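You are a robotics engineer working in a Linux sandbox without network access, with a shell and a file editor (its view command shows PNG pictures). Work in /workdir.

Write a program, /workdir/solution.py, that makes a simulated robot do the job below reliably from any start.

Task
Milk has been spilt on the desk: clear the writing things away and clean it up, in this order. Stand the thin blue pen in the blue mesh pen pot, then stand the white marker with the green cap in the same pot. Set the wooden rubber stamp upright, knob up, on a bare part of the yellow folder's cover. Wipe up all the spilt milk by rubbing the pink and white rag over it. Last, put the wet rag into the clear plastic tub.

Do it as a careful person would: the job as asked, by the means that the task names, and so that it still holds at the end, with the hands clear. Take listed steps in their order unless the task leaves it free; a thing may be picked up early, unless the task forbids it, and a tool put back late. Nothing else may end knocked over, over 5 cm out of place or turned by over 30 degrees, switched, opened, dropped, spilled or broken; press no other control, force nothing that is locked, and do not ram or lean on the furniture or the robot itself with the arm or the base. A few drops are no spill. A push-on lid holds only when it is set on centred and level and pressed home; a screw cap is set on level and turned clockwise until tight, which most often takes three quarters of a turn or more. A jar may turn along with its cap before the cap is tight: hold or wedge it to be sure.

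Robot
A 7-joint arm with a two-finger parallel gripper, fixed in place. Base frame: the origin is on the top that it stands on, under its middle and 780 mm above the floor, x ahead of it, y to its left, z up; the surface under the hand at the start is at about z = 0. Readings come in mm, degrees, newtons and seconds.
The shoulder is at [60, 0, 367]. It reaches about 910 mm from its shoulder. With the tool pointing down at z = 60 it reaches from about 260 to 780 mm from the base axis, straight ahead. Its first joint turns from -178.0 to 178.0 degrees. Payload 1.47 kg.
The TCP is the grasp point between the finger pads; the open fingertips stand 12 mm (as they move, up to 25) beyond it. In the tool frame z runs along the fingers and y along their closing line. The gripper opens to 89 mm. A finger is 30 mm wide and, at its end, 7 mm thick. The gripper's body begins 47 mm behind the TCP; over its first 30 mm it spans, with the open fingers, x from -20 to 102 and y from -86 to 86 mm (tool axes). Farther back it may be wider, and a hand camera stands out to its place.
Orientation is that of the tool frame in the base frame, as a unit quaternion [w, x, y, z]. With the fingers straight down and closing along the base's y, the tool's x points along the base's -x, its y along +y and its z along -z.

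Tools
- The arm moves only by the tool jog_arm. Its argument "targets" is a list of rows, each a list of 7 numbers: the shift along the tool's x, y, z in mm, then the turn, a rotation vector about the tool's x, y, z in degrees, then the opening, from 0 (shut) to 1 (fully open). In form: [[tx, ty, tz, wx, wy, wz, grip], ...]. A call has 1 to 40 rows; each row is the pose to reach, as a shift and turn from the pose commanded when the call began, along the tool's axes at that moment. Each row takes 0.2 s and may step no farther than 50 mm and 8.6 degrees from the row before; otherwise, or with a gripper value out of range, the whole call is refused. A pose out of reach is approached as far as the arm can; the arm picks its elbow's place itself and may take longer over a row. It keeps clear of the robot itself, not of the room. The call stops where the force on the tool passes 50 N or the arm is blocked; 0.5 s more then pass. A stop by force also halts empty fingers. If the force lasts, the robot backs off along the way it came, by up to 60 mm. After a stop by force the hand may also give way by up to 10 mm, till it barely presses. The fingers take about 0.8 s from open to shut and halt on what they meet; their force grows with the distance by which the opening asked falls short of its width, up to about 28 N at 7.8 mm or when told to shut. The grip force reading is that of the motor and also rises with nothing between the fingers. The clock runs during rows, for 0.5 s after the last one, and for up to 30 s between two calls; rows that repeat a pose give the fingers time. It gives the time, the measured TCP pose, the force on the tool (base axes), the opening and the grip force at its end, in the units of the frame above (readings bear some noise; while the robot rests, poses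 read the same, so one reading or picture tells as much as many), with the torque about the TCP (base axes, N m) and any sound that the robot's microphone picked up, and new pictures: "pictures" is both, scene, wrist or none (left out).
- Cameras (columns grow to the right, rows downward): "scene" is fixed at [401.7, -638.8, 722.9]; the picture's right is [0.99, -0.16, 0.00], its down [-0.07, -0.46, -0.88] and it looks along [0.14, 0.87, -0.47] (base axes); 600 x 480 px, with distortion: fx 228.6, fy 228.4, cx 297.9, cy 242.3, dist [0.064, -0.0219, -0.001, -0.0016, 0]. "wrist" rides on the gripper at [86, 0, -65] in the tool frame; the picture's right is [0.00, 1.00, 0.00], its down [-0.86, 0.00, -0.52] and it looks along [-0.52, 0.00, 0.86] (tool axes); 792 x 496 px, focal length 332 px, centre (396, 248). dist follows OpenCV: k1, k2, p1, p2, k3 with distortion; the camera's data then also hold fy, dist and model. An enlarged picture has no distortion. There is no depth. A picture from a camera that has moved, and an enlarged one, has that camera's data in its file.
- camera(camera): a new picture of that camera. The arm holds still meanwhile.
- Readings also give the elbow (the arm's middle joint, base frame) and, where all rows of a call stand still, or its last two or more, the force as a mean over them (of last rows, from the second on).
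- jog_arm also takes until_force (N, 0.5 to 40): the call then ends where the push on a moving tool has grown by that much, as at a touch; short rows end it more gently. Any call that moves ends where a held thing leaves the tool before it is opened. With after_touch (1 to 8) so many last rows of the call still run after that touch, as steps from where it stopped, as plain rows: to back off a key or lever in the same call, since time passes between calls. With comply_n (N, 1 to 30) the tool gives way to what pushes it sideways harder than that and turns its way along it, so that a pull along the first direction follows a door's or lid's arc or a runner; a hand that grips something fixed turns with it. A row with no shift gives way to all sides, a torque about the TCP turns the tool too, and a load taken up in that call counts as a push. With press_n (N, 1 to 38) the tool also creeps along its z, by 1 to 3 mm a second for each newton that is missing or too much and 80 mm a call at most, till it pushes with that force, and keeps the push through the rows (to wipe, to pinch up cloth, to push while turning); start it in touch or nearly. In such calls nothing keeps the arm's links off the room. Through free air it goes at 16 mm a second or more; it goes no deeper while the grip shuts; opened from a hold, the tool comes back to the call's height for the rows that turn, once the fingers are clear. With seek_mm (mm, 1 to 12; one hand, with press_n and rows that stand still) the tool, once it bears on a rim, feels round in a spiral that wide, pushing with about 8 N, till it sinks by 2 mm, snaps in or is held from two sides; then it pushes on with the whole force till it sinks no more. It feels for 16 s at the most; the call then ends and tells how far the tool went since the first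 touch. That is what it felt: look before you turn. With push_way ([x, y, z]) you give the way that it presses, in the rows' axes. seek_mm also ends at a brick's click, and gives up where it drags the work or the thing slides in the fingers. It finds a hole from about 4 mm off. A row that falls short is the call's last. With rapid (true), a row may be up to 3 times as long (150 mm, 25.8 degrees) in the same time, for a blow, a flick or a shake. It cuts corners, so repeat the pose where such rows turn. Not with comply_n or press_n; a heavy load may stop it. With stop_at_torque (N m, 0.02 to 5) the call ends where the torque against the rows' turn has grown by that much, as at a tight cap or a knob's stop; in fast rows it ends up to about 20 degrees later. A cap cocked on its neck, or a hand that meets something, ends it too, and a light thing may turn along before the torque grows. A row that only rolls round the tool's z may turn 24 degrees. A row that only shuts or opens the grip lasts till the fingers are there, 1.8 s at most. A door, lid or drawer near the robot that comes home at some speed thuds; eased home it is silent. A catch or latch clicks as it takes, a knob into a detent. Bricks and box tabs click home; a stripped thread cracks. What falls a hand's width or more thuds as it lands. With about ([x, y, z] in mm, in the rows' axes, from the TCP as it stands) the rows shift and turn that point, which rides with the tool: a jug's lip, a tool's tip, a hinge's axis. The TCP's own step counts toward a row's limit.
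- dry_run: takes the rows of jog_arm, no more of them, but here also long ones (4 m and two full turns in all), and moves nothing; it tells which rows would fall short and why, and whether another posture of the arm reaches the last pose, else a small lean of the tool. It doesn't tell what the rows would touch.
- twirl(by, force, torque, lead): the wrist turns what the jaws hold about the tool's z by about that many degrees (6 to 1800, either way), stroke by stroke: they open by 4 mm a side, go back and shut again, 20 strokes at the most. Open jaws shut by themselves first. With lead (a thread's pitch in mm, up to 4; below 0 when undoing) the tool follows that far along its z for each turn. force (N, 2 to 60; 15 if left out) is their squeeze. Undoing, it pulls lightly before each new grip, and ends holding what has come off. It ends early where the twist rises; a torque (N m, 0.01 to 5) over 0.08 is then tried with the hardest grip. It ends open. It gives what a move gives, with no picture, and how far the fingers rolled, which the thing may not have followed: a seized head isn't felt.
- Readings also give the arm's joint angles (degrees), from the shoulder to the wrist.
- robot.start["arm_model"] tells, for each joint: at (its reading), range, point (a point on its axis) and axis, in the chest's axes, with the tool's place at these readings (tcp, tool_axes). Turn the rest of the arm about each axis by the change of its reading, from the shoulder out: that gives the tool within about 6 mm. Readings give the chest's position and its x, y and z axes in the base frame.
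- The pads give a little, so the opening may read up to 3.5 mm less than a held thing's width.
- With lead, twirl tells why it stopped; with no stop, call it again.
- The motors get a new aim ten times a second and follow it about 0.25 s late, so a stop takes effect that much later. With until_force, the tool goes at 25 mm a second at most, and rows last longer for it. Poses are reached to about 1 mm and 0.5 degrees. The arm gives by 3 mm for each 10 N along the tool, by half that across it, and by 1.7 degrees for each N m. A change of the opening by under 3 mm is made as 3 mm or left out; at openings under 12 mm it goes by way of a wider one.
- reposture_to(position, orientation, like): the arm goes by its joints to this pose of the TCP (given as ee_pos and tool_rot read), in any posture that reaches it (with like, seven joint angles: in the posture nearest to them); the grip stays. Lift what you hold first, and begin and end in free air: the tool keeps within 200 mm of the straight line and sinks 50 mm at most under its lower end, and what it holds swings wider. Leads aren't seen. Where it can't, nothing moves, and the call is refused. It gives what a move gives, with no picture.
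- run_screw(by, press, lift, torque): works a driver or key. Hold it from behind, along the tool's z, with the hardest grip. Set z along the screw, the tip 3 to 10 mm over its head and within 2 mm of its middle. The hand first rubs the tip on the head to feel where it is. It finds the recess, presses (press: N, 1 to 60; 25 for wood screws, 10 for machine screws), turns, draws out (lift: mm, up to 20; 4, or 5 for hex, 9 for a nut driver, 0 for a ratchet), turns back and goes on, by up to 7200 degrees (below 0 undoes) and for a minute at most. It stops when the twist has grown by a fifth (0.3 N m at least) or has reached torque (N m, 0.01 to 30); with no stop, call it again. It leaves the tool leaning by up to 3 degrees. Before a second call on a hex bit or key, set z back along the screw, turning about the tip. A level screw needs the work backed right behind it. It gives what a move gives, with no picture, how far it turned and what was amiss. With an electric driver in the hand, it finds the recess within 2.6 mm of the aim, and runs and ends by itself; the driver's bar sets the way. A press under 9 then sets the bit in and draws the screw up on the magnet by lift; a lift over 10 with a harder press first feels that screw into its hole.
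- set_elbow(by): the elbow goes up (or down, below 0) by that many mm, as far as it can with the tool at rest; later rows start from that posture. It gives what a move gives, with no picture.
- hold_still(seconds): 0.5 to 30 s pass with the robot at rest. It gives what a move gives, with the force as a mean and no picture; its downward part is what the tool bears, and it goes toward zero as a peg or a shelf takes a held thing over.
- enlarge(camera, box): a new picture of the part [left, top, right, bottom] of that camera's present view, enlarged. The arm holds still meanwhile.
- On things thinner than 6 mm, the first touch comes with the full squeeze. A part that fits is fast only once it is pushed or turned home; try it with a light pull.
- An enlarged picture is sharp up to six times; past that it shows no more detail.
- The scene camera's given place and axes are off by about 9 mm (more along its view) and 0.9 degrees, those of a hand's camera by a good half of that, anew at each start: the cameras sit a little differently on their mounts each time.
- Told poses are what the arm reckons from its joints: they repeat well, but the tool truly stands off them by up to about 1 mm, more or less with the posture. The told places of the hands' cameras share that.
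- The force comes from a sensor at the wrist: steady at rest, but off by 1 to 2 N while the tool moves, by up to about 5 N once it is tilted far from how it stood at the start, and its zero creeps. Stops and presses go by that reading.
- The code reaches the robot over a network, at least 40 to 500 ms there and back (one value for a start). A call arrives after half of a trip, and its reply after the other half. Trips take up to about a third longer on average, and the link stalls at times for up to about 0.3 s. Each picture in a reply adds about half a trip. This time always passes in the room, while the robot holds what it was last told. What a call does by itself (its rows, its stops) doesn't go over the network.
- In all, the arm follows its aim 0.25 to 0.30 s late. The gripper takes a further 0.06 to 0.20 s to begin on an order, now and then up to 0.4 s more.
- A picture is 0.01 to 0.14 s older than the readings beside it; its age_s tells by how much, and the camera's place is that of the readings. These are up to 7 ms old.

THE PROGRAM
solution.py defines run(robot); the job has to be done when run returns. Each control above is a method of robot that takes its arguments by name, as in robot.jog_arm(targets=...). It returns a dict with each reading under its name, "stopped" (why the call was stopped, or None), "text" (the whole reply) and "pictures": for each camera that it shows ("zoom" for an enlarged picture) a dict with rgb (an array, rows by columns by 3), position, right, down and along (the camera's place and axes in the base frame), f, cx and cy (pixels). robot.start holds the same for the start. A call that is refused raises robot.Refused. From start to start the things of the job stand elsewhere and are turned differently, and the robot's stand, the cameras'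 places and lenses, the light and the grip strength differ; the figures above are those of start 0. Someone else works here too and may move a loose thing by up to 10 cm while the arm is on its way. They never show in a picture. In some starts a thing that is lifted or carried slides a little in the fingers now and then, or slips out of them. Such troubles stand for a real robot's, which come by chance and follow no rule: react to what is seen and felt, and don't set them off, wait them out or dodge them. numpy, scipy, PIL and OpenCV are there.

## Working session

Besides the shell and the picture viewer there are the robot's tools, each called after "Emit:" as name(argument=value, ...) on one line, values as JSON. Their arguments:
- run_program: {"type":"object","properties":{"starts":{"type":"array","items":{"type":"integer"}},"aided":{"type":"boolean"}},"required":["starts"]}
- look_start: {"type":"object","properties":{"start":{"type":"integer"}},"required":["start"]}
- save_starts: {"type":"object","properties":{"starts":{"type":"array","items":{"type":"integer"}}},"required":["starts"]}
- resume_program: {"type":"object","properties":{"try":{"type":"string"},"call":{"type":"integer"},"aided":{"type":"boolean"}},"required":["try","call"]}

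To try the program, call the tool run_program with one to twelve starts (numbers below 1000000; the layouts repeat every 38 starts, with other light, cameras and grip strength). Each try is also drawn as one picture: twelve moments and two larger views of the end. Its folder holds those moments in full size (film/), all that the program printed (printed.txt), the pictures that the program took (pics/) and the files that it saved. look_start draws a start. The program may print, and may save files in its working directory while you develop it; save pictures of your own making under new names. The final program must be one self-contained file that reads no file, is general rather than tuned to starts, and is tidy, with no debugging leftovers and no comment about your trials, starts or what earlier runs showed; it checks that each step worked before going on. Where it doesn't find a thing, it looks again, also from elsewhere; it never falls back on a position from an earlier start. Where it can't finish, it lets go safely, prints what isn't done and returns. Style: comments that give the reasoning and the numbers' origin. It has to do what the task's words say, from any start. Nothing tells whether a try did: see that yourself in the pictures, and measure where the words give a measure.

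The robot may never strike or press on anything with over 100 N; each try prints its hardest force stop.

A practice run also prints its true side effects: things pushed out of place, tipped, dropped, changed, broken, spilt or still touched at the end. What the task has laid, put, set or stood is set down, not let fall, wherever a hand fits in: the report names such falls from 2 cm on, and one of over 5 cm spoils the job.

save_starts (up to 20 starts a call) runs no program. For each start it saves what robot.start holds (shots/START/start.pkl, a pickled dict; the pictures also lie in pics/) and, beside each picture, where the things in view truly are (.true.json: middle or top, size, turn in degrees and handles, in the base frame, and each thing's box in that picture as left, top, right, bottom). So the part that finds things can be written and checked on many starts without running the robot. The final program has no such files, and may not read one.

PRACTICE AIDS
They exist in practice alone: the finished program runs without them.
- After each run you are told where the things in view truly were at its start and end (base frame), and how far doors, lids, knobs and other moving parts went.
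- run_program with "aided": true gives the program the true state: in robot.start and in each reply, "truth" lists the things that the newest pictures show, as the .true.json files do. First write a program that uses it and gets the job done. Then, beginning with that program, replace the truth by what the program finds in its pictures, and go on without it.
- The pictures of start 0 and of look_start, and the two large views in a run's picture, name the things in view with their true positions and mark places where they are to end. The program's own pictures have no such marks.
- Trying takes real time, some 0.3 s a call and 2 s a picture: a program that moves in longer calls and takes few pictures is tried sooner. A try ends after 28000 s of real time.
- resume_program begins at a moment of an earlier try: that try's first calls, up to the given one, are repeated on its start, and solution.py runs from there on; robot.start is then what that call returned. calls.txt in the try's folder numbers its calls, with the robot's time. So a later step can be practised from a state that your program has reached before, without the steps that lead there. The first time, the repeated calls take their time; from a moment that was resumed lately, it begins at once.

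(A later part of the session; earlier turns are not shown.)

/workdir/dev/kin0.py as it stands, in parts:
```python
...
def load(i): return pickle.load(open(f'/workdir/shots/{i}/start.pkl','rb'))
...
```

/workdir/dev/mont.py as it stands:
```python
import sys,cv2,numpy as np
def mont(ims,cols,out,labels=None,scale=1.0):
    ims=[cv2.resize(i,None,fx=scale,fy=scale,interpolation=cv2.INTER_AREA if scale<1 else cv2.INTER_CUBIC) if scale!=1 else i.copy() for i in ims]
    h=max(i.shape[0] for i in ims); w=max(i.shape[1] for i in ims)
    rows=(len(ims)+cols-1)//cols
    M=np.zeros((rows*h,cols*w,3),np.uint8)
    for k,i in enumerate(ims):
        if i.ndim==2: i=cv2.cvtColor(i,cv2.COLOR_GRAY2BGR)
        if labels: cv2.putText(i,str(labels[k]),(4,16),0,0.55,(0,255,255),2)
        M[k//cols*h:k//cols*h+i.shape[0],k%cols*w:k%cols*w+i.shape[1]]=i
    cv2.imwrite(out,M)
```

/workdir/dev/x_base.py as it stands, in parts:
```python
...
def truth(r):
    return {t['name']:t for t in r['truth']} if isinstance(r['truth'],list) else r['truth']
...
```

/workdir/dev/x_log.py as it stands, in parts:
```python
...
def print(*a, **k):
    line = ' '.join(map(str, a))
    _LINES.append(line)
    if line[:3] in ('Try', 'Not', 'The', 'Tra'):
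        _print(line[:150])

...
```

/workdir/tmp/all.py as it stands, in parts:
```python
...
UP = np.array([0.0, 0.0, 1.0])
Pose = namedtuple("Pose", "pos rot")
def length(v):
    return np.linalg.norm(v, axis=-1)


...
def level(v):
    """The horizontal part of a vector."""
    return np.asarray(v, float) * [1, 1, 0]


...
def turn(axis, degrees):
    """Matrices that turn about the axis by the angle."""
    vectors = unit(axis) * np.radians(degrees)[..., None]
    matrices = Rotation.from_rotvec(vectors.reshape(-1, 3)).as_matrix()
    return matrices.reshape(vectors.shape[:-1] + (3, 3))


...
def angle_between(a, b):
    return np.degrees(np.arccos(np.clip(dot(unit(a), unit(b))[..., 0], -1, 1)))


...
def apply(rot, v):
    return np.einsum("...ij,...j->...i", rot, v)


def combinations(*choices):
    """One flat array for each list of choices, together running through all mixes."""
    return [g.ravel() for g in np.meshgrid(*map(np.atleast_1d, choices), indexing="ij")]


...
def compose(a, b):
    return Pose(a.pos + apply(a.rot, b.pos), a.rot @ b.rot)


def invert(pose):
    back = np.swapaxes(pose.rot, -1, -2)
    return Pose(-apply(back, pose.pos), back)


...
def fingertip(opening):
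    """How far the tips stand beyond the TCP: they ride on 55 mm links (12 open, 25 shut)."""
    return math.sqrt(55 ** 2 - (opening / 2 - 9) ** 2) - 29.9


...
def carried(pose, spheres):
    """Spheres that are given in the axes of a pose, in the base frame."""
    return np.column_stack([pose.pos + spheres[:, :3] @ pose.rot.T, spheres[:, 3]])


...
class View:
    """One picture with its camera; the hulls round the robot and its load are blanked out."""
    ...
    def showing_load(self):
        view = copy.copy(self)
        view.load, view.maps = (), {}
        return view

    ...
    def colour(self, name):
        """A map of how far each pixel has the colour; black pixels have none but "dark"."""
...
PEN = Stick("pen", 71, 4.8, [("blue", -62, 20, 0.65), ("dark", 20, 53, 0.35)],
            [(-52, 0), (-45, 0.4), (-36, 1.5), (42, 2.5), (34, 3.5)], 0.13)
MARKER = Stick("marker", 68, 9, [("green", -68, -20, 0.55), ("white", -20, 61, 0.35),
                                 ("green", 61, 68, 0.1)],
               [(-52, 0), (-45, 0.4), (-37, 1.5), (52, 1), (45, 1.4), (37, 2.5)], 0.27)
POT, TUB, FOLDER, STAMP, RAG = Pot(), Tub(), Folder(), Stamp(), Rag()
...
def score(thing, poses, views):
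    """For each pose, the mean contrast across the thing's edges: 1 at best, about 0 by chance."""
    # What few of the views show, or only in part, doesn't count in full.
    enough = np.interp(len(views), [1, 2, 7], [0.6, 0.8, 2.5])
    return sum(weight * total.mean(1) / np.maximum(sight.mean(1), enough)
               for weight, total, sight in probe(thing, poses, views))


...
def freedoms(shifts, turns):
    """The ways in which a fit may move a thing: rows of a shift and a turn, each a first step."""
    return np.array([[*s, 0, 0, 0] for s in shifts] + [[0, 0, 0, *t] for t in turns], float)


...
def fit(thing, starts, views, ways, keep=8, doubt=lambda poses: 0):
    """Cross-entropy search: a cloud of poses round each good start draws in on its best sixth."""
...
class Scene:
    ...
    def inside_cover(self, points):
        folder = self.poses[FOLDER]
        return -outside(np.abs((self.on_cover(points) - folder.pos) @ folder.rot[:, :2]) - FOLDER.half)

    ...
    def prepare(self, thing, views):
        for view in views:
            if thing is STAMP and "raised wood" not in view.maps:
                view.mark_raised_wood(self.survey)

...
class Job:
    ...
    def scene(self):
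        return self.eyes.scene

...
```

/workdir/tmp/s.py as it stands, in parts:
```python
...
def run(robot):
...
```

```bash
cd /workdir && cat src/p7_eyes.py src/p8_job.py
```

```text
# ----------------------------------------------------------------------------------
# Looking
# ----------------------------------------------------------------------------------

# Eye, target and the picture's top for a survey, from the robot's base along the folder's
# sides. Together they show each part of the desk from three sides or more.
SURVEY = [((560, 130, 560), (600, 170, 0), 20), ((690, 70, 430), (760, 70, 0), 0),
          ((585, -170, 400), (600, -60, 0), 90), ((540, 60, 400), (510, 10, 0), 0),
          ((480, -130, 400), (330, -35, 0), 0), ((460, 60, 390), (250, -5, 0), 0)]


class Eyes:
    """Takes pictures with both cameras, and keeps the scene up to date by them."""

    def __init__(self, robot, arm):
        self.robot, self.arm = robot, arm
        self.fixed = robot.camera(camera="scene")["pictures"]["scene"]
        self.errors = dict.fromkeys(("wrist", "scene"), (np.zeros(6), np.zeros(2)))
        self.calibrated = set()
        self.scene = None

    def solids(self):
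        if self.scene is None:      # until the desk is known, stay above the screen's height
            return STAND + [lambda p: p[..., 2] - 310]
        return self.scene.solids()

    def view(self, picture, camera):
        arm, tool, load = self.arm, self.arm.pose, []
        robot = finger_outlines(tool, arm.width)
        if camera == "scene":
            robot += arm_outlines(tool, arm.joints)
        if arm.limp:
            load = [tool.pos + fingertip(0) * tool.rot[:, 2] + RAG.hull]
        elif len(arm.load):
            load = [outline_round(carried(tool, arm.load) + [0, 0, 0, 3])]
        view = View(picture, robot, load)
        view.correct(*self.errors[camera])
        return view

    def snap(self):
        return self.view(self.robot.camera(camera="wrist")["pictures"]["wrist"], "wrist")

    def watch(self, point, width):
        """The fixed camera's enlarged view of so many mm round a point, or of the nearest part."""
        whole = View(self.fixed)
        local = (point - whole.place) @ whole.axes
        slope = local[:2] / max(local[2], 150)
        middle = whole.middle + whole.focal * slope * (1 + self.fixed["dist"][0] * min(slope @ slope, 1))
        size = np.array(whole.rgb.shape[1::-1], float)
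        half = size / 2 * np.clip(whole.focal * width / max(local[2], 150) / size[0], 1 / 6, 0.9)
        middle = np.clip(middle, half + 1, size - half - 1)
        box = np.round([*(middle - half), *(middle + half)]).astype(int).tolist()
        return self.view(self.robot.enlarge(camera="scene", box=box)["pictures"]["zoom"], "scene")

    def watched(self, point, width=460):
        """A list with that view, provided that the fixed camera has been set right."""
        return [self.watch(point, width)] if "scene" in self.calibrated else []

    def blocking(self, plan, rise):
        """How far (0 to 1) the arm hides what is under the hand from the fixed camera."""
        sight = [rod(np.array(self.fixed["position"]), plan.pose.pos * [1, 1, 0.4], 0)]
        tool, links = forward([plan.joints])
        return np.mean([ramp(min(gap(sight, links - drop, LINK_RADII),
                                 gap_at(sight, shifted(tool, -drop), BODY_SPHERES)), 35, -15)
                        for drop in (0, rise * UP)])

    def in_plain_view(self, options, rise):
        """The best of the plans, counting it against them if they block the fixed camera."""
        return min(options[:300], key=lambda plan: plan.cost + 4 * self.blocking(plan, rise))

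    def look(self, poses, cost):
        """A list with the view from the best of these poses; empty if none can be reached."""
        arm, solids = self.arm, self.solids()
        cost = cost + tightness(arm.clearance(poses, solids), 40, 15)
        for option in rank(cost, [poses], solids, arm.joints)[:3]:
            if arm.travel(option.joints, solids):
                return [self.snap()]
        return []

    def look_from(self, eye, target, top):
        """Looks from about there; the eye may give way outward or upward, the picture may turn."""
        out, up, roll = combinations([0, 50], [0, 50], [0, -15, 15, -30, 30, -60, 60])
        eyes = eye + np.outer(out, unit(level(eye))) + np.outer(up, UP)
        return self.look(viewpoints(eyes, target, heading(top + roll)),
                         (out + up) / 30 + (roll / 17) ** 2)

    def look_at(self, target, count=3, distance=290):
        """Steep, close views of a point, from places at least 120 mm apart."""
        azimuth, tilt, top = combinations(np.arange(0.0, 360, 30), [10.0, 22.0, 34.0],
                                          np.arange(0.0, 360, 30))
        eyes = target - distance * leaning(azimuth, tilt)
        poses, cost, views = viewpoints(eyes, target, heading(top)), ((tilt - 20) / 16) ** 2, []
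        for _ in range(count):
            views += self.look(poses, cost)
            for view in views[-1:]:
                cost = np.where(length(eyes - view.place) < 120, np.inf, cost)
        return views

    def look_for_milk(self):
        """Where milk shows in views from three sides. The hand leans, so that a rag hangs aside."""
        scene, views = self.scene, []
        points = scene.chart.points[scene.chart.grown(scene.milk, 25)][::25]
        target = points.mean(0)
        azimuth, tilt = combinations(np.arange(0.0, 360, 15), [34.0, 42.0])
        eyes = target - 410 * leaning(azimuth, tilt)
        hidden = ~np.array([scene.in_sight(eye, points) for eye in eyes])
        cost = 15 * hidden.mean(1)
        for _ in range(2):
            views += self.look(viewpoints(eyes, target, heading(azimuth)), cost)
            for view in views[-1:]:
                cost = cost + 30 * (hidden & ~scene.in_sight(view.place, points)).mean(1)
                cost[length(eyes - view.place) < 130] = np.inf
        return scene.milk_seen(views + self.watched(target, 400))

    def find_folder(self):
        """Looks ahead, then to either side, from high up, until the whole folder has been seen."""
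        here, plane = self.arm.pose, Pose(25 * UP, np.eye(3))      # the cover's mean height
        self.arm.go(Pose(at_height(here.pos, max(here.pos[2], 450)), here.rot))
        for azimuth in (0.0, 50.0, -50.0):
            views = self.look_from(480 * heading(azimuth) + 620 * UP, 540 * heading(azimuth), azimuth)
            yellow = yellow_area(views, plane) if views else []
            if len(yellow) > 200 and folder_outline(views, plane) is None:
                toward = bearing(yellow.mean(0))
                views += self.look_from(470 * heading(toward - 15) + 600 * UP,
                                        600 * heading(toward), toward)
            folder = folder_outline(views, plane) if views else None
            if folder is not None:
                return folder
        raise Trouble("the yellow folder is nowhere to be seen")

    def survey(self, held):
        """Looks the whole desk over and finds everything on it anew."""
        self.scene = scene = self.scene or Scene(self.find_folder())
        axes, views, fixed = scene.room.rot, [], []
        for number, (eye, target, top) in enumerate(SURVEY):
            views += self.look_from(axes @ eye, axes @ target, bearing(axes[:, 0]) + top)
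            if number % 2:
                fixed.append(self.watch(axes @ [540, 20, 0], 800))
        if len(views) < 3:
            raise Trouble("the desk can't be looked over")
        self.calibrate(views, fixed, Chart(axes @ [520, 0, 0], 480, 1.5))
        scene.survey = views
        stamped = STAMP in scene.poses and scene.inside_cover(scene.poses[STAMP].pos) > 0
        if not stamped or scene.cover_has_moved(views):      # the stamp would leave a hole in the map
            scene.map_cover(views)
        if scene.milk is None:
            scene.map_top(views)
            scene.map_milk(views)
        if held is not RAG:
            scene.map_rag(views)
        scene.lost = [thing for thing in RIGID if thing is not held and not self.locate(thing)]
        scene.earlier = {thing: fixed for thing in RIGID if thing is not held}

    def calibrate(self, views, fixed, chart):
        """The wrist camera is set right by its own views, the fixed one by the wrist camera's."""
        if "wrist" not in self.calibrated:
            mount, agreeing = calibrate(views, itertools.combinations(views, 2), chart, [5, 0.5])
            self.set_right("wrist", views, mount, colour_cast(views, self.scene.poses[FOLDER]), agreeing)
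        if "scene" not in self.calibrated:
            for _ in range(2):      # it starts far off, and finds more matches the second time
                mount, agreeing = calibrate(fixed, itertools.product(fixed, views), chart, [10, 0.9])
            spots = chart.points[::8, ::8].reshape(-1, 3)
            cloth = spots[overlay(views, "cloth", spots) > 0.9]
            self.set_right("scene", fixed, mount, cast_between(fixed, views, cloth), agreeing)

    def set_right(self, camera, views, mount, cast, agreeing):
        self.errors[camera] = mount, cast
        for view in views:
            view.correct(mount, cast)
        if agreeing > 100:      # good views give several hundred
            self.calibrated.add(camera)

    def locate(self, thing):
        """Seeks a thing in the survey, and from close by where its fit is weak; tells if it is found.

        One that isn't found may only be hidden, so its earlier place is still kept clear.
        """
        scene = self.scene
        if scene.in_pot(thing):      # it stays there unless it shows elsewhere; another may hide it
            scene.search(thing, scene.survey)
            return True
        earlier = scene.poses.get(thing)
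        for _ in range(2):
            best = scene.best_fit(thing, scene.survey)
            if best.pose is None:
                break
            scene.note(thing, best.pose)
            if best.score > thing.sure + 0.1:
                return True
            closer = self.look_at(at_height(best.pose.pos, 30))
            scene.survey += closer
            if closer and scene.search(thing, closer):
                return True
            if earlier is None:
                del scene.poses[thing]
            else:
                scene.note(thing, earlier)
        return False


# ----------------------------------------------------------------------------------
# The job
# ----------------------------------------------------------------------------------

class Job:
    def __init__(self, robot):
        self.robot, self.arm = robot, Arm(robot)
        self.eyes = Eyes(robot, self.arm)
        self.stale = True       # whether the desk has to be surveyed before going on
        self.held = None        # the thing in the fingers, and its pose in tool axes
        self.grip = None
        self.missed = {}        # where each thing has last been missed
        self.rubbed = np.False_     # where the rag has been over the desk both ways
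        self.rubs, self.wiped = 0, False

    @property
    def scene(self):
        return self.eyes.scene

    def review(self, point, with_hand=True):
        """Glances for whatever has been moved meanwhile, and returns the views.

        The fixed camera often shows what the fingers hide. If a survey has put a thing that
        seemed gone back at the same place, the survey is believed from then on.
        """
        scene, close, fixed = self.scene, [self.eyes.snap()] if with_hand else [], self.eyes.watched(point)
        for thing, pose in list(scene.poses.items()):
            believed = thing in self.missed and length(self.missed[thing] - pose.pos) < 4
            if believed or thing in scene.lost or not scene.has_moved(thing, close, fixed):
                continue
            if not (thing is POT and scene.follow_pot(close + fixed, fixed)):
                self.missed[thing] = pose.pos
                raise Trouble(f"the {thing.name} is no longer where it was")
        return close + fixed

    def need(self, *things):
        for thing in things:
            if thing in self.scene.lost:
                raise Trouble(f"the {thing.name} is nowhere to be seen")
        if self.scene.milk is None:
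            raise Trouble("no spilt milk is to be seen")

    # Holding

    def hold(self, thing, grip):
        """Notes what is held. Shutting has drawn its axis into the plane between the pads."""
        axis = grip.rot[:, 2] * [1, 0, 1]
        self.held, self.grip = thing, Pose(grip.pos * [1, 0, 1], frame(axis, grip.rot[:, 1]))
        self.arm.load = carried(self.grip, thing.spheres)

    def still_holds(self):
        """The pads give up to 3.5 mm, and a clip or a slanting hold adds a few."""
        return self.held.radius < self.arm.width < 2 * self.held.radius + 14

    def check_held(self):
        if not self.still_holds():
            raise Trouble(f"the {self.held.name} isn't in the fingers")

    def let_go(self, opening):
        self.arm.set_jaws(opening)
        self.held, self.arm.load, self.arm.limp = None, NO_LOAD, False

    def measure_grip(self, views):
        """Sees whether the held thing has swung about the closing line, or slid, between the pads."""
        thing, tool, grip = self.held, self.arm.pose, self.grip
        if thing is RAG:
            return
        views = [view.showing_load() for view in views]
        self.scene.prepare(thing, views)
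        axis = grip.rot[:, 2]
        place = ((fingertip(0) - 8) * UP - grip.pos) @ axis
        pinched = grip.pos + place * axis

        def doubt(poses):
            """One view can't tell depth: the axis stays between the pads, and small changes are likelier."""
            local = compose(invert(tool), poses)
            seen_from_thing = apply(local.rot.mT, pinched - local.pos)
            return (0.004 * (np.abs(seen_from_thing[:, 2] - place) + angle_between(local.rot[..., 2], axis))
                    + 0.005 * length(level(seen_from_thing)) ** 2)

        reach = 24 if thing is STAMP else 60
        swing, along = combinations(np.arange(-66.0, 67, 2), np.arange(-reach, reach + 1, 4))
        turns = turn([0, 1, 0], swing)
        starts = Pose(pinched + apply(turns, np.outer(along - place, axis)), turns @ grip.rot)
        found = fit(thing, compose(tool, starts), views,
                    freedoms([[2], [0.7], [2]] * tool.rot.T, [2 * tool.rot[:, 1]]), doubt=doubt)
        seen = compose(invert(tool), found.pose)
        # A change of under 5 mm is within the cameras' remaining error.
        if found.score > thing.sure - 0.15 and length(carried(seen, thing.spheres) - self.arm.load).max() > 5:
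            self.hold(thing, seen)

    # Pen, marker and stamp

    def choose_grip(self, thing, destination):
        """The grip that is best for both taking the thing and putting it down; and its opening."""
        scene, choices = self.scene, []
        for margin, cost in ((22, 0.0), (13, 1.5)):
            opening = 2 * thing.radius + margin
            options = plans(grips(scene, thing, opening), HOVER, scene.solids(), self.arm.joints)
            for plan in options[:3]:
                grip = compose(invert(plan.pose), scene.poses[thing])
                ends = plans(destination(scene, thing, grip, opening), thing.rise, scene.solids(),
                             plan.joints, 90)
                if ends:
                    choices.append((cost + plan.cost + 0.5 * ends[0].cost, plan, opening))
            if choices and min(choice[0] for choice in choices) < 5:
                break
        if not choices:
            raise Trouble(f"the {thing.name} can't be reached")
        return min(choices, key=lambda choice: choice[0])[1:]

    def still_good(self, plan, candidates):
        """The plan's pose as a fresh look has it; None if that is blocked now or far off."""
        if plan.index >= len(candidates.cost):
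            return None
        pose = pick(candidates.poses, plan.index)
        same = length(pose.pos - plan.pose.pos) < 20 and np.trace(pose.rot.T @ plan.pose.rot) > 2.93
        return pose if same and candidates.cost[plan.index] < plan.cost + 3 else None

    def take(self, thing, destination):
        arm, scene = self.arm, self.scene
        plan, opening = self.choose_grip(thing, destination)
        arm.set_jaws(opening)
        if not arm.travel(plan.joints, scene.solids()):
            raise Trouble(f"there is no way to the {thing.name}")
        self.review(plan.pose.pos)
        pose = self.still_good(plan, grips(scene, thing, opening))
        if pose is None:
            raise Trouble(f"the pot has come into the way of the {thing.name}")
        arm.go(shifted(pose, HOVER * UP))
        lies_low = pose.pos[2] - tip_drop(pose.rot, opening) < scene.ground(thing) + 1.5
        if arm.touch_down(pose, 3 if lies_low else 0) > 5:
            raise Trouble(f"the fingers met something over the {thing.name}")
        arm.set_jaws(0)
        scene.earlier.pop(thing, None)
        self.hold(thing, compose(invert(arm.pose), scene.poses.pop(thing)))
        self.check_held()
        arm.go(shifted(arm.pose, HOVER * UP), speed=90)
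        self.check_held()
        self.measure_grip(self.review(arm.pose.pos))

    def bring_over(self, destination, target, opening):
        """Carries the held thing over its place, and gives the pose to sink to."""
        arm, scene, thing = self.arm, self.scene, self.held
        for _ in range(4):
            options = plans(destination(scene, thing, self.grip, opening), thing.rise, scene.solids(),
                            arm.joints, 90)
            if not options:
                if target is not None:      # to be taken up again by another grip
                    self.set_aside()
                raise Trouble(f"the {thing.name} can't be put down as it was held")
            plan = self.eyes.in_plain_view(options, thing.rise)
            if not arm.carry(plan, thing.rise, scene.solids()):
                raise Trouble(f"there is no way to carry the {thing.name}")
            self.check_held()
            self.measure_grip(self.review(plan.pose.pos))
            pose = self.still_good(plan, destination(scene, thing, self.grip, opening))
            if pose is not None:
                arm.go(shifted(pose, thing.rise * UP))
                return pose
        raise Trouble(f"the {thing.name} doesn't come to rest over its place")

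    def release(self, target, opening, rise):
        """Lets go and draws back, once the fixed camera shows that the target is still there."""
        arm, scene = self.arm, self.scene
        self.check_held()
        if target is not None:      # the hand's camera is too close now to make it out
            aimed_at = scene.poses[target].pos
            self.review(aimed_at, with_hand=False)
            if length(scene.poses[target].pos - aimed_at) > 15:
                raise Trouble(f"the {target.name} has moved away")
        if self.held is not RAG:
            scene.poses[self.held] = compose(arm.pose, self.grip)
        self.let_go(opening)
        arm.go(shifted(arm.pose, rise * UP), speed=65)
        arm.set_jaws(FULL_OPENING)

    def put(self, destination, target=None):
        opening = 2 * self.held.radius + 20
        if not self.arm.set_down(self.bring_over(destination, target, opening)):
            raise Trouble(f"the {self.held.name} doesn't touch down where it should")
        self.release(target, opening, 70)

    def place(self, thing, destination, target, arrived):
        """Takes a thing to its place, unless it is there already, and looks whether it stays."""
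        scene = self.scene
        if self.held is None:
            if arrived(thing):
                return
            self.take(thing, destination)
        self.put(destination, target)
        views = self.eyes.look_at(at_height(scene.poses[thing].pos, 60))
        seen = [each for each in RIGID if each in (target, thing) and views and scene.search(each, views)]
        if thing not in seen or not arrived(thing):
            raise Trouble(f"the {thing.name} isn't seen where it belongs")

    def stand_pen(self):
        self.need(PEN, POT)
        self.place(PEN, into_pot, POT, self.scene.in_pot)

    def stand_marker(self):
        self.need(MARKER, POT)
        self.place(MARKER, into_pot, POT, self.scene.in_pot)

    def set_stamp(self):
        self.need(STAMP)
        self.place(STAMP, onto_cover, FOLDER, self.scene.on_bare_cover)

    # Rag and milk

    def pinch_rag(self):
        """Gathers a fold between the fingers and lifts the rag until it hangs free."""
        arm, scene, opening = self.arm, self.scene, 70.0
        if scene.rag is None:
            raise Trouble("the rag is nowhere to be seen")
        options = plans(pinches(scene, opening), HOVER, scene.solids(), arm.joints)
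        arm.set_jaws(opening)
        if not options or not arm.travel(options[0].joints, scene.solids()):
            raise Trouble("the rag can't be reached")
        pose = options[0].pose
        for height in (HOVER, 0):
            arm.follow(shifted(pose, height * UP), until_force=12)
            if scene.rag_has_moved(self.review(pose.pos)):
                raise Trouble("the rag is no longer where it was")
        arm.set_jaws(0)
        self.held, arm.load, arm.limp = RAG, RAG.spheres, True
        self.check_held()
        arm.go(shifted(arm.pose, RAG.rise * UP), speed=90)
        self.check_held()

    def lay_rag(self, destination, target=None):
        """Lowers the hanging rag slowly, so that it folds up under the fingers."""
        pose = self.bring_over(destination, target, 40.0)
        self.arm.go(shifted(pose, 60 * UP), speed=50)
        self.arm.follow(pose, until_force=6)
        self.release(target, 40.0, 110)

    def rub(self, wet):
        """Lands the rag beside the wet, and rubs it over in two zigzags that cross."""
        arm, scene, chart = self.arm, self.scene, self.scene.chart
        sweep = Sweep(scene, chart.grown(wet, 10), arm.joints)
        landing, joints = sweep.landing(wet)
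        if not arm.travel(joints, scene.solids()):
            raise Trouble("there is no way to the spill")
        self.check_held()
        self.review(sweep.hub)
        if length(sweep.landing(wet)[0] - landing) > 1:      # something has come into the way
            return
        arm.go(shifted(sweep.poses(landing), 38 * UP), speed=60)
        arm.touch_down(shifted(sweep.poses(landing), 2 * UP), 3)
        crossed = True
        for angle in bearing(sweep.hub) + np.array([0, 90]):
            self.check_held()
            self.review(sweep.hub)
            path = sweep.strokes(angle)
            arm.wipe(sweep.poses(path), scene.solids())
            crossed = crossed & chart.swept(path, 18)      # the rag cleans about 25 mm to each side
        # Whether its fringe has cleaned what the fingers can't get to is left to the eye.
        self.rubbed = self.rubbed | (crossed if (crossed & wet).sum() > 0.2 * wet.sum() else wet)
        arm.go(shifted(arm.pose, RAG.rise * UP), speed=90)
        self.check_held()

    def wipe_milk(self):
        """A thin film hardly shows: all of the spill is rubbed, and after that whatever still shows."""
        self.need()
        scene = self.scene
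        while not self.wiped:
            wet = self.eyes.look_for_milk()
            scene.milk = scene.milk | wet
            wet |= scene.chart.opened(scene.milk & ~self.rubbed, 3)
            if not wet.any():
                self.wiped = True
            elif self.rubs == 10:
                raise Trouble("some milk is left")
            else:
                if self.held is None:
                    self.pinch_rag()
                self.rubs += 1
                self.rub(wet)

    def stow_rag(self):
        self.need(TUB)
        scene = self.scene
        if self.held is None:
            if scene.rag_in_tub(scene.survey):
                return
            self.pinch_rag()
        self.lay_rag(into_tub, TUB)
        views = self.eyes.look_at(scene.poses[TUB].pos + 30 * UP)
        if not (views and scene.search(TUB, views) and scene.rag_in_tub(views)):
            raise Trouble("the rag isn't seen in the tub")
```

```bash
cd /workdir && cat src/p9_run.py dev/x_log.py dev/build.sh dev/ed.py dev/endpics.py; cp -r src bak/src04
```

```text
    # Mending what went wrong

    def recover(self):
        """Gets the hand up and clear, with whatever it truly holds, ready for a fresh survey."""
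        arm = self.arm
        self.stale = True
        if self.held is not None and not self.still_holds():
            self.let_go(max(arm.width + 15, 25))
        # From 290 mm on, even a pen that hangs by its end clears what stands in the pot.
        rise = (220 if self.held is None else 290) - arm.pose.pos[2]
        if rise > 0:
            arm.follow(shifted(arm.pose, rise * UP), speed=90)
        if self.held is None:
            arm.set_jaws(FULL_OPENING)

    def persist(self, step, attempts=6):
        """Tries a step until it has been seen to work; tells whether it did."""
        for _ in range(attempts):
            try:
                if self.stale:
                    self.eyes.survey(self.held)
                    self.stale = False
                step()
                return True
            except (Trouble, self.robot.Refused) as trouble:
                print(f"Trying again: {trouble}")
                self.recover()
        return False

    def set_aside(self):
        """Empties the hand onto the free desk."""
        if self.held is RAG:
            self.lay_rag(rag_aside)
        elif self.held is not None:
            self.put(aside)

    def give_up(self):
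        """Leaves the hand empty and clear. A wet rag is best left in the tub."""
        if self.held is RAG and self.rubs:
            self.persist(self.stow_rag, 2)
        if self.held is not None:
            self.persist(self.set_aside, 3)


def run(robot):
    job = Job(robot)
    steps = [("stand the pen in the pot", job.stand_pen),
             ("stand the marker in the pot", job.stand_marker),
             ("set the stamp on the folder", job.set_stamp),
             ("wipe up the milk", job.wipe_milk),
             ("put the rag into the tub", job.stow_rag)]
    # The second round begins with a fresh survey, and acts only where something no longer holds.
    for _ in range(2):
        job.stale = True
        for number, (_, step) in enumerate(steps):
            if not job.persist(step):
                job.give_up()
                print("Not done: " + "; ".join(words for words, _ in steps[number:]))
                return
    print("The job is done.")


# ---- development add-on: logs calls, compares estimates with the truth, saves replies ----
import pickle, time, traceback
_NAMES = {PEN: ('pen', 0), MARKER: ('marker pen', 0), POT: ('pen pot', 0), TUB: ('clear tub', 90), STAMP: ('rubber stamp', 0)}
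_TRUTH, _LOG, _LINES, _print = {}, [], [], print
def print(*a, **k):
    line = ' '.join(map(str, a))
    _LINES.append(line)
    if line[:3] in ('Try', 'Not', 'The', 'Tra'):
        _print(line[:150])

np.set_printoptions(precision=1, suppress=True, linewidth=200)


class _Spy:
    def __init__(self, robot):
        self._r, self.start, self.Refused, self.n = robot, robot.start, robot.Refused, 0
        self._keep('start', {}, robot.start)

    def _keep(self, name, kw, r):
        d = dict(r)
        d['pictures'] = {k: dict(p, rgb=cv2.imencode('.png', np.asarray(p['rgb'], np.uint8))[1]) for k, p in (r.get('pictures') or {}).items() }
        _LOG.append((name, kw, d))
        for t in r.get('truth') or []:
            old = _TRUTH.get(t['name'])
            if old is not None and length(np.array(old['centre']) - t['centre']) > 4 and t['name'] in ('pen', 'pen pot', 'marker pen', 'clear tub', 'rubber stamp', 'yellow folder'):
                print(f"      TRUTH {t['name']} {old['centre']} -> {t['centre']}")
            _TRUTH[t['name']] = t

    def __getattr__(self, name):
        def call(**kw):
            try:
                r = getattr(self._r, name)(**kw)
            except self.Refused as e:
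                print(f'   ? {name} REFUSED {e}')
                _LOG.append((name, kw, str(e)))
                raise
            self.n += 1
            self._keep(name, kw, r)
            extra = {k: v for k, v in kw.items() if k not in ('targets', 'position', 'orientation', 'like', 'camera')}
            if 'ee_pos' in r and name not in ('camera', 'dry_run'):
                print(f"  {self.n:3d} t{r.get('t', 0):.0f} {name[:7]} {len(kw.get('targets', [])) or ''} {extra or ''} {np.array(r['ee_pos'])} F{np.array(r['ft_force'])} w{r['gripper_width']} {(r['stopped'] or '')[:90]} {r.get('sound') or r.get('sounds') or ''}")
            else:
                print(f"  {self.n:3d} {name} {r.get('would fall short', '')}")
            return r
        return call


def _centre(thing, pose):
    return pose.pos + {POT: 49, TUB: 30, STAMP: 39}.get(thing, 0) * pose.rot[:, 2]

_best = Scene.best_fit
def _logged_best(self, thing, views):
    t0 = time.process_time()
    best = _best(self, thing, views)
    t = _TRUTH.get(_NAMES[thing][0])
    text = ''
    if best.pose is not None:
        centre = _centre(thing, best.pose)
        text = f"at {centre} z{np.round(best.pose.rot[:, 2], 2).tolist()}" + (f" err {centre - t['centre']}" if t else '')
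    print(f"      fit {thing.name} {len(views)}v {best.score:.2f} {text} {time.process_time() - t0:.1f}s")
    return best
Scene.best_fit = _logged_best

_moved = Scene.has_moved
def _logged_moved(self, thing, close, fixed):
    out = _moved(self, thing, close, fixed)
    if out:
        text = ''
        if thing is not FOLDER:
            pose = pick(self.poses[thing], None)
            text = f"{[(round(float(score(thing, pose, [v])[0]), 2), round(float(share_in_view(thing, pose, v)[0]), 2)) for v in close + fixed]} change {[round(float(change_since(thing, pose, v, self.earlier[thing])[0]), 2) for v in fixed if self.earlier.get(thing)]}"
            t = _TRUTH.get(_NAMES[thing][0])
            text += f" err {_centre(thing, self.poses[thing]) - t['centre']}" if t else ''
        print(f"      MOVED {thing.name} {text}")
    return out
Scene.has_moved = _logged_moved

_measure = Job.measure_grip
def _logged_measure(self, views):
    before = self.grip
    _measure(self, views)
    if self.held is RAG: return
    thing, tool = self.held, self.arm.pose
    t = _TRUTH.get(_NAMES[thing][0])
    views = [v.showing_load() for v in views]
    self.scene.prepare(thing, views)
    P = pick(compose(tool, self.grip), None)
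    each = [(score(thing, P, [v]), share_in_view(thing, P, v)) for v in views]
    print(f"      grip {thing.name} {_centre(thing, self.grip)} z{np.round(self.grip.rot[:, 2], 2).tolist()} {[(round(float(a[0]), 2), round(float(b[0]), 2)) for a, b in each]}" + (f" truth {(t['centre'] - tool.pos) @ tool.rot}" if t else '') + (f' REGRIP from {_centre(thing, before)}' if before is not self.grip else ''))
Job.measure_grip = _logged_measure

_seen = Scene.milk_seen
def _logged_seen(self, views):
    out = _seen(self, views)
    print('      milk seen', len(views), 'views', [(self.chart.points[p].mean(0)[:2].round().tolist(), int(self.chart.area(p))) for p in patches(out)])
    return out
Scene.milk_seen = _logged_seen

_strokes = Sweep.strokes
def _logged_strokes(self, angle):
    out = _strokes(self, angle)
    lean = self.hub - self.pivot
    print(f"      strokes {len(out)} hub {self.hub} tilt {angle_between(lean, -UP):.0f} az {bearing(lean):.0f} closing {bearing(self.closing):.0f} joints {self.joints.round()} drawn in {length(out[1:-1] - zigzag(self.points, angle)).max():.0f}")
    return out
Sweep.strokes = _logged_strokes

_right = Eyes.set_right
def _logged_right(self, camera, views, mount, cast, agreeing):
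    print('      calibration', camera, np.round(mount, 2).tolist(), np.round(cast.astype(float), 2).tolist(), agreeing)
    _right(self, camera, views, mount, cast, agreeing)
Eyes.set_right = _logged_right

for _class, _names in ((Eyes, ['survey']), (Job, ['take', 'put', 'choose_grip', 'recover', 'pinch_rag', 'rub', 'stow_rag', 'set_aside'])):
    for _name in _names:
        def _wrap(f, _name=_name):
            def g(self, *a, **k):
                print(f"== {_name} {' '.join(getattr(x, 'name', '') for x in a)}")
                out = f(self, *a, **k)
                if _name == 'survey':
                    area = lambda m: None if m is None else f'{self.scene.chart.points[m].mean(0)} {m.sum() * 6.25:.0f}'
                    print('      milk', area(self.scene.milk), 'rag', area(self.scene.rag))
                if _name == 'choose_grip':
                    print(f"      cost {out[0].cost:.1f} opening {out[1]} tilt {angle_between(out[0].pose.rot[:, 2], -UP):.0f} joints {np.round(out[0].joints)}")
                return out
            return g
        setattr(_class, _name, _wrap(getattr(_class, _name)))

_run = run
def run(robot):
    t0 = time.process_time()
    try:
        _run(_Spy(robot))
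    except Exception:
        print(traceback.format_exc()); _print(traceback.format_exc()[-600:])
    finally:
        print('cpu', time.process_time() - t0)
        open('log.txt', 'w').write('\n'.join(_LINES) + '\n')
        pickle.dump(_LOG, open('log.pkl', 'wb'))
#!/bin/bash
# build solution.py from the parts, plus optional dev add-ons
cd /workdir && cat src/p*.py "$@" > solution.py && python3 -m py_compile solution.py && wc -l solution.py
def sub(f,a,b):
    f='/workdir/src/'+[n for n in __import__('os').listdir('/workdir/src') if n.startswith(f)][0] if not '/' in f else f
    s=open(f).read(); assert s.count(a)==1,(f,a[:60],s.count(a)); open(f,'w').write(s.replace(a,b))
# for each run: top view of the milk area from the first and from the last survey
import sys; sys.path.insert(0,'dev')
from lib import *
import re
ims=[];names=[]
for run in sorted(sum([glob.glob('runs/'+a) for a in sys.argv[1:]],[])):
    pre=run[5:]; L=runlog(pre); view=logcal(L,pre); txt=open(run+'/log.txt').read()
    c=np.array([*map(float,re.search(r'milk \[\s*(\S+)\s+(\S+)',txt).groups()),0])
    ch=Chart(c,130,0.8)
    cams=[i for i,e in enumerate(L) if e[0]=='camera' and e[1]['camera']=='wrist']
    def best(idx):
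        V=[view(i) for i in idx]; V=[v for v in V if v.sample(v.clear,ch.points).mean()>.9]
        v=min(V,key=lambda v:length(v.place-c)+3*length(level(v.place-c)))
        return v.sample(v.rgb,ch.points)[::-1]
    last=int(re.findall(r'== survey[^\n]*\n(?:\s+TRUTH[^\n]*\n)*\s+(\d+)',txt)[-1])
    ims+= [best(cams[:8]),best([i for i in cams if i>=last])]; names+=[pre+' before',pre+' after']
mont([np.ascontiguousarray(i[...,::-1]) for i in ims],6,'/workdir/tmp/b.png',names)
```

```bash
cd /workdir && cat dev/x_try.py; cat runs/018_start111/printed.txt | cut -c1-260 | head -40; grep -n "take stamp" -A22 runs/017_start111/log.txt | cut -c1-200 | head -60
```

```text
def run(robot):
    arm = Arm(robot)
    print(arm.pose.pos, arm.joints, arm.width)
    arm.opening = 0
    for d in ([0,0,55],[5,0,55],[15,0,55],[30,0,55],[10,0,5],[20,0,5],[20,0,20],[0,0,3],[0,0,10]):
        r = robot.dry_run(targets=arm.rows(arm.pose, arm.waypoints([shifted(arm.pose, np.array(d, float))], 15)))
        print(d, r.get('would fall short', 'ok')[:110])
    for d in ([10,0,5],[20,0,5],[30,0,5]):
        r = robot.dry_run(targets=arm.rows(arm.pose, arm.waypoints([shifted(arm.pose, np.array(d, float)), shifted(arm.pose, np.array(d, float)+50*UP)], 15)))
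        print(d, 'then up', r.get('would fall short', 'ok')[:110])
[166.6  -9.6  69.9] [-19.8  20.8  15.1 156.6  -9.9  53.9   6.3] 30.9
[0, 0, 55] row 1, 2, 3, 4 (row 1: the arm would meet the robot's body; short by 13.0 mm and 0.0 degrees; no clear posture
[5, 0, 55] row 1, 2, 3, 4 (row 1: the arm would meet the robot's body; short by 12.0 mm and 0.0 degrees; no clear posture
[15, 0, 55] ok
[30, 0, 55] ok
[10, 0, 5] ok
[20, 0, 5] ok
[20, 0, 20] ok
[0, 0, 3] ok
[0, 0, 10] row 1 (row 1: the arm would meet the robot's body; short by 9.0 mm and 0.0 degrees; no clear posture reaches t
[10, 0, 5] then up ok
[20, 0, 5] then up ok
[30, 0, 5] then up ok
218:== take stamp 
219-== choose_grip stamp 
220-      cost 3.7 opening 53.0 tilt 50 joints [ -2.   6.  -0. 159.  -2.  65.  -1.]
221-  157 t252 jog_arm 1  [ 429.6 -146.1  251.5] F[ 0.7  0.6 -0.5] w53.5  
222-   ? reposture_to REFUSED it found no way there; nothing moved
223-  158 dry_run 
224-  159 t260 jog_arm 36  [167.7  -9.5 126.5] F[ 2.  -0.9 -1.2] w53.5  
225-  160 camera 
226-  161 enlarge 
227-  162 t262 jog_arm 1  [167.7  -9.5 126.5] F[ 2.1 -1.  -1.3] w53.5  
228-  163 t263 hold_st  {'seconds': 0.5} [167.8  -9.5 126.5] F[ 2.  -1.  -1.3] w53.5  
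229-  164 t266 jog_arm 11 {'until_force': 5} [166.7  -9.8  74.5] F[ 1.5 -1.  -1.5] w53.5  
230-  165 t268 jog_arm 5 {'until_force': 3.5} [165.7  -9.8  70.1] F[ 2.  -1.1 -1.3] w53.5  
231-  166 t269 hold_st  {'seconds': 0.5} [165.8  -9.8  70.2] F[ 1.9 -1.1 -1.3] w53.5  
232-  167 t270 jog_arm 1  [165.9  -9.7  70.2] F[ 2.  -1.  -0.7] w30.9  
233-  168 t271 jog_arm 4  [165.8  -9.5  70.7] F[ 1.5 -0.9 -1.1] w30.9  
234-  169 camera 
235-  170 enlarge 
236-      grip stamp [18.   0.  27.1] z[-0.76, 0.0, -0.65] [(0.37, 0.8), (0.29, 0.19)] truth [17.8  0.4 26.5]
237-== put  folder
238-  171 dry_run row 1 (row 1: the arm would meet the robot's body; short by 60.0 mm and 0.0 degrees; another posture of the arm reaches the last pose)
239-Trying again: there is no way to carry the stamp
240-== recover 
```

```bash
cd /workdir && cat dev/lib.py; grep -h "REGRIP" runs/01[5-7]_*/log.txt | cut -c1-220; python3 - <<'E'
import pickle,glob,numpy as np
from scipy.spatial.transform import Rotation as R
errs=[]
for f in sorted(glob.glob('runs/01[67]_*/log.pkl')):
    L=pickle.load(open(f,'rb')); prev=L[0][2]
    for i,(n,kw,r) in enumerate(L):
        if isinstance(r,str): continue
        if n=='jog_arm' and not r['stopped'] and 'press_n' not in kw:
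            w,x,y,z=prev['tool_rot']; g=np.array(prev['ee_pos'])+R.from_quat([x,y,z,w]).apply(kw['targets'][-1][:3])
            e=np.linalg.norm(g-r['ee_pos']); errs.append(e)
            if e>3: print(f[5:-8],i,round(e,1),len(kw['targets']),r['ft_force'])
        if 'ee_pos' in r: prev=r
print(np.percentile(errs,[50,90,99]),len(errs))
E
```

```text
import glob,pickle,time,os,sys
sys.path.insert(0,'/workdir/dev')
from mont import mont
_src=''.join(open(f).read() for f in sorted(glob.glob('/workdir/src/p*.py')))
open('/workdir/tmp/all.py','w').write(_src)
exec(compile(_src,'/workdir/tmp/all.py','exec'))
np.set_printoptions(precision=2,suppress=True,linewidth=170)
SURV=[73,41,40,46,50,56,58,66,45,61,72,59]
CAST={73:(0,-.06),41:(0,-.08),40:(.04,0),46:(.03,-.07),50:(.04,-.06),56:(-.07,-.13),58:(.02,-.04),66:(.02,-.11),45:(.08,.02),61:(.05,-.04),72:(0,-.03),59:(.04,-.04)}
def survey(n,cal=True):
    T,P=pickle.load(open(f'/workdir/runs/009_start{n}/survey.pkl','rb'))
    V=[]
    for p in P:
        if V and length(V[-1].told_place-p['position'])<3: continue
        R=np.stack([p[k] for k in ('right','down','along')],-1)@CAMERA_AXES.T; V.append(View(p,finger_outlines(Pose(p['position']-R@CAMERA_PLACE,R),88.8)))
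    if cal:
        f=f'/workdir/tmp/cal{n}.npy'
        if not os.path.exists(f): np.save(f,calibrate(V,heading(T['yellow folder']['yaw']-6.)*550)[0])
        cast=np.array(CAST[n])
        for v in V: v.correct(np.load(f),cast)
    return T,V
def runlog(prefix):
    run=sorted(glob.glob(f'/workdir/runs/{prefix}'))[-1]
    return [e for e in pickle.load(open(run+'/log.pkl','rb')) if not isinstance(e[2],str)]
def pic(L,n,cam=None):
    P=L[n][2]['pictures']; p=P[cam] if cam else next(iter(P.values()))
    return dict(p,rgb=cv2.imdecode(p['rgb'],1))
def state(L,n):
    while 'ee_pos' not in L[n][2]: n-=1
    return L[n][2]
def pose_at(L,n):
    r=state(L,n); w,x,y,z=r['tool_rot']; return Pose(np.array(r['ee_pos'],float),Rotation.from_quat([x,y,z,w]).as_matrix())
def truth_at(L,n):
    T={}
    for e in L[:n+1]:
        for t in e[2].get('truth') or []: T[t['name']]=t
    return T
class _Arm(Arm):
    def __init__(s,r): s.reply=r
def rawview(L,n):
    a=_Arm(state(L,n)); hid=finger_outlines(a.pose,a.width)
    return View(pic(L,n),hid+(arm_outlines(a.pose,a.joints) if L[n][1]['camera']=='scene' else []))
def logcal(L,prefix):
    import re
    txt=open(sorted(glob.glob(f'/workdir/runs/{prefix}'))[-1]+'/log.txt').read(); E={}
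    for cam,m,c in re.findall(r'calibration (\w+) (\[.*?\]) (\[.*?\])',txt): E[cam]=np.array(eval(m)),np.array(eval(c))
    def view(n):
        v=rawview(L,n); v.correct(*E[L[n][1]['camera']]); return v
    return view
      grip pen [-46.6   0.   28.5] z[-0.99, -0.0, 0.15] [(0.18, 0.51), (0.67, 0.77)] truth [-46.5   0.3  30.5] REGRIP from [-45.3   0.   31. ]
      grip pen [-78.9   0.   14.6] z[-1.0, 0.0, 0.03] [(0.01, 0.12), (0.85, 0.95)] truth [-46.8   0.2  30.7] REGRIP from [-46.6   0.   28.5]
      grip pen [-25.9   0.   61.9] z[-0.53, 0.0, 0.85] [(0.13, 0.51), (0.94, 0.77)] truth [-27.   -1.9  61. ] REGRIP from [-78.9   0.   14.6]
      grip pen [-20.4   0.   41.4] z[0.89, 0.0, -0.46] [(0.07, 0.56), (0.7, 0.68)] truth [-20.1   2.   39.7] REGRIP from [-23.8  -0.   41.9]
      grip pen [-39.8   0.   48.7] z[-0.89, -0.0, 0.45] [(-0.02, 0.5), (0.86, 0.81)] truth [-34.5  -0.   46.7] REGRIP from [-32.8  -0.   47.4]
      grip marker [-41.7  -0.   47.4] z[-0.87, -0.0, 0.49] [(0.08, 0.75), (0.57, 0.82)] truth [-37.6   0.3  44.7] REGRIP from [-37.1   0.   44.9]
      grip stamp [12.2 -0.  43.2] z[-0.36, -0.0, -0.93] [(0.6, 0.83), (0.15, 0.13)] truth [11.8  0.5 32.5] REGRIP from [11.9 -0.  32.9]
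      grip stamp [ 9.9  0.  35.8] z[-0.38, -0.0, -0.93] [(0.59, 0.8), (0.34, 0.5)] truth [13.2  1.3 32.3] REGRIP from [12.2 -0.  43.2]
      grip stamp [22.5  0.  39.7] z[-0.65, 0.0, -0.76] [(0.52, 0.84), (0.33, 0.24)] truth [16.   0.3 29.4] REGRIP from [14.9 -0.  30.5]
      grip stamp [17.7  0.  37.2] z[-0.62, 0.0, -0.79] [(0.4, 0.81), (0.25, 0.27)] truth [13.8  0.8 30.7] REGRIP from [22.5  0.  39.7]
      grip pen [-32.3  -0.   50. ] z[-0.86, -0.0, 0.52] [(0.11, 0.59), (0.41, 0.76)] truth [-31.3   0.6  46.5] REGRIP from [-33.3   0.   46.7]
      grip stamp [13.2  0.  41.1] z[-0.48, 0.0, -0.88] [(0.52, 0.82), (0.34, 0.54)] truth [ 8.2  0.3 36.2] REGRIP from [11.3  0.  33.8]
      grip stamp [ 9.   0.  42.4] z[-0.36, -0.0, -0.93] [(0.53, 0.82), (0.44, 0.43)] truth [ 7.9 -0.2 34.8] REGRIP from [13.2  0.  41.1]
016_start111 153 53.0 4 [1.9, -0.5, -1.6]
017_start111 170 54.5 4 [1.5, -0.9, -1.1]
017_start111 174 218.9 13 [1.7, -0.9, -1.5]
017_start88 287 4.0 11 [0.1, -0.3, -0.1]
017_start88 320 3.1 11 [-0.2, 0.0, 0.2]
017_start88 355 4.1 11 [-0.4, 0.3, 0.0]
[0.54       1.12071193 2.60472594] 865
```

```bash
cd /workdir && cat > dev/replay.py <<'E'
# replays a logged run against given sources; hooks may be added by the caller
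import glob,pickle,sys,cv2,numpy as np
def load(src='/workdir/src'):
    G={}
    text=''.join(open(f).read() for f in sorted(glob.glob(src+'/p*.py')))
    name='/workdir/tmp/all_%s.py'%src.strip('/').split('/')[-1]; open(name,'w').write(text)
    exec(compile(text,name,'exec'),G); return G
class End(BaseException): pass
class Fake:
    class Refused(Exception): pass
    def __init__(s,prefix):
        s.L=pickle.load(open(sorted(glob.glob(f'/workdir/runs/{prefix}'))[-1]+'/log.pkl','rb')); s.i=0; s.n=0; s.truth={}
        s.start=s.dec(s.L[0][2])
    def dec(s,r):
        r=dict(r); r['pictures']={k:dict(p,rgb=cv2.imdecode(p['rgb'],1)) for k,p in r['pictures'].items()}
        for t in r.get('truth') or []: s.truth[t['name']]=t
        return r
    def __getattr__(s,name):
        def call(**kw):
            s.i+=1
            if s.i>=len(s.L) or s.L[s.i][0]!=name: raise End(f'diverged at {s.i} {name}')
            r=s.L[s.i][2]
            if isinstance(r,str): raise s.Refused(r)
            s.n+=1
            return s.dec(r)
        return call
E
cat > dev/t_regrip.py <<'E'
import sys; sys.path.insert(0,'dev')
from replay import *
G=load('/workdir/bak/src04'); globals().update({k:v for k,v in G.items() if k[0]!='_'})
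np.set_printoptions(precision=1,suppress=True,linewidth=200)
N={PEN:'pen',MARKER:'marker pen',STAMP:'rubber stamp'}
old=Job.measure_grip; cases=[]
def new(self,views):
    if self.held is not RAG:
        V=[v.showing_load() for v in views]; self.scene.prepare(self.held,V)
        t=R.truth.get(N[self.held]); tool=self.arm.pose
        for v in V:
            for c in ('blue','dark','green','white','wood'): v.colour(c)
        cases.append(dict(run=sys.argv[1],n=R.n,thing=self.held.name,tool=tuple(tool),grip=tuple(self.grip),truth=(np.array(t['centre'])-tool.pos)@tool.rot,views=[v.__dict__ for v in V]))
        if self.held is STAMP and sum(c['thing']=='stamp' for c in cases)>=2 and self.scene.inside_cover(tool.pos)>0: raise End('enough')
    old(self,views)
Job.measure_grip=new
R=Fake(sys.argv[1])
try: run(R)
except End as e: print(e)
pickle.dump(cases,open(f'tmp/grips_{sys.argv[1]}.pkl','wb')); print(len(cases))
E
(for s in 88 96 99; do python3 dev/t_regrip.py 017_start$s; done) > tmp/o1.txt 2>&1 &
(for s in 111 94; do python3 dev/t_regrip.py 017_start$s; done) > tmp/o2.txt 2>&1; wait; cat tmp/o1.txt tmp/o2.txt
```

```text
Trying again: the arm was stopped: stopped in row 4: the held thing left the tool; the commanded pose is now the measured one
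Trying again: the arm was stopped: stopped in row 6: the held thing left the tool; the commanded pose is now the measured one
Trying again: the pen isn't seen where it belongs
Trying again: the tub is no longer where it was
enough
7
Trying again: the pen isn't in the fingers
enough
6
enough
6
Trying again: the pen is no longer where it was
Trying again: the pen isn't seen where it belongs
Trying again: there is no way to carry the stamp
enough
6
enough
6
```

```bash
cd /workdir && cat > dev/t_regrip2.py <<'E'
import sys; sys.path.insert(0,'dev')
from lib import *
T={t.name:t for t in (PEN,MARKER,STAMP)}
class A: pass
for f in sorted(glob.glob('tmp/grips_*.pkl')):
    for c in pickle.load(open(f,'rb')):
        thing=T[c['thing']]; views=[]
        for d in c['views']:
            v=View.__new__(View); v.__dict__=d; views.append(v)
        tool,grip=Pose(*c['tool']),Pose(*c['grip'])
        axis = grip.rot[:, 2]
        place = ((fingertip(0) - 8) * UP - grip.pos) @ axis
        pinched = grip.pos + place * axis
        def doubt(poses):
            local = compose(invert(tool), poses)
            s = apply(local.rot.mT, pinched - local.pos)
            return (0.004 * (np.abs(s[:, 2] - place) + angle_between(local.rot[..., 2], axis)) + 0.005 * length(level(s)) ** 2)
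        reach = 24 if thing is STAMP else 60
        swing, along = combinations(np.arange(-66.0, 67, 2), np.arange(-reach, reach + 1, 4))
        turns = turn([0, 1, 0], swing)
        starts = Pose(pinched + apply(turns, np.outer(along - place, axis)), turns @ grip.rot)
        ways=freedoms([[2], [0.7], [2]] * tool.rot.T, [2 * tool.rot[:, 1]])
        found = fit(thing, compose(tool, starts), views, ways, doubt=doubt)
        seen = compose(invert(tool), found.pose)
        now=compose(tool,grip)
        sh=np.stack(combinations(*[[-2,0,2]]*3),-1)
        near=score(thing,Pose(now.pos+sh,np.broadcast_to(now.rot,(27,3,3))),views)
        mid=lambda g: g.pos+(39 if thing is STAMP else 0)*g.rot[:,2]
        ch=length(carried(seen, thing.spheres) - carried(grip, thing.spheres)).max()
        print(c['run'][9:],c['n'],thing.name,f"found {found.score:.2f} same {near[13]:.2f} near {near.max():.2f} change {ch:.0f} err old {length(mid(grip)-c['truth']):.1f} new {length(mid(seen)-c['truth']):.1f}")
E
python3 dev/t_regrip2.py
```

```text
111 53 pen found 0.70 same 0.59 near 0.69 change 3 err old 0.8 new 2.9
111 58 pen found 0.74 same 0.44 near 0.67 change 9 err old 1.8 new 6.0
111 121 marker found 0.43 same 0.35 near 0.43 change 3 err old 1.1 new 2.3
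111 125 marker found 0.41 same 0.31 near 0.33 change 5 err old 0.6 new 5.0
111 170 stamp found 0.49 same 0.37 near 0.47 change 2 err old 0.7 new 1.9
111 191 stamp found 0.47 same 0.43 near 0.46 change 1 err old 0.8 new 1.3
88 61 pen found 0.84 same 0.75 near 0.82 change 4 err old 2.1 new 2.8
88 93 pen found 0.86 same 0.73 near 0.84 change 4 err old 1.6 new 2.1
88 97 pen found 0.66 same 0.54 near 0.60 change 4 err old 1.8 new 1.6
88 173 marker found 0.37 same 0.32 near 0.38 change 2 err old 0.5 new 1.7
88 177 marker found 0.27 same 0.11 near 0.17 change 33 err old 1.4 new 17.7
88 216 stamp found 0.46 same 0.27 near 0.42 change 15 err old 0.6 new 10.8
88 220 stamp found 0.60 same 0.50 near 0.57 change 8 err old 11.0 new 4.8
94 32 pen found 0.88 same 0.75 near 0.85 change 3 err old 1.1 new 2.4
94 36 pen found 0.76 same 0.63 near 0.77 change 3 err old 1.2 new 2.9
94 77 marker found 0.38 same 0.25 near 0.34 change 6 err old 2.9 new 3.3
94 81 marker found 0.49 same 0.35 near 0.48 change 5 err old 2.8 new 3.3
94 120 stamp found 0.53 same 0.37 near 0.47 change 12 err old 1.7 new 12.2
94 125 stamp found 0.42 same 0.30 near 0.38 change 7 err old 12.5 new 7.6
96 60 pen found 0.48 same 0.30 near 0.42 change 4 err old 2.9 new 2.8
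96 64 pen found 0.47 same 0.33 near 0.36 change 6 err old 2.2 new 5.0
96 111 marker found 0.74 same 0.70 near 0.70 change 1 err old 2.6 new 2.4
96 115 marker found 0.52 same 0.50 near 0.51 change 1 err old 1.7 new 1.9
96 155 stamp found 0.54 same 0.27 near 0.46 change 8 err old 4.0 new 7.1
96 159 stamp found 0.55 same 0.47 near 0.53 change 9 err old 8.2 new 7.8
99 32 pen found 0.72 same 0.70 near 0.70 change 2 err old 2.4 new 3.6
99 36 pen found 0.56 same 0.55 near 0.56 change 2 err old 2.0 new 1.5
99 74 marker found 0.69 same 0.53 near 0.65 change 3 err old 0.7 new 1.5
99 78 marker found 0.63 same 0.58 near 0.58 change 2 err old 1.6 new 2.2
99 116 stamp found 0.69 same 0.57 near 0.70 change 2 err old 0.7 new 1.8
99 121 stamp found 0.72 same 0.60 near 0.66 change 2 err old 0.9 new 2.0
```

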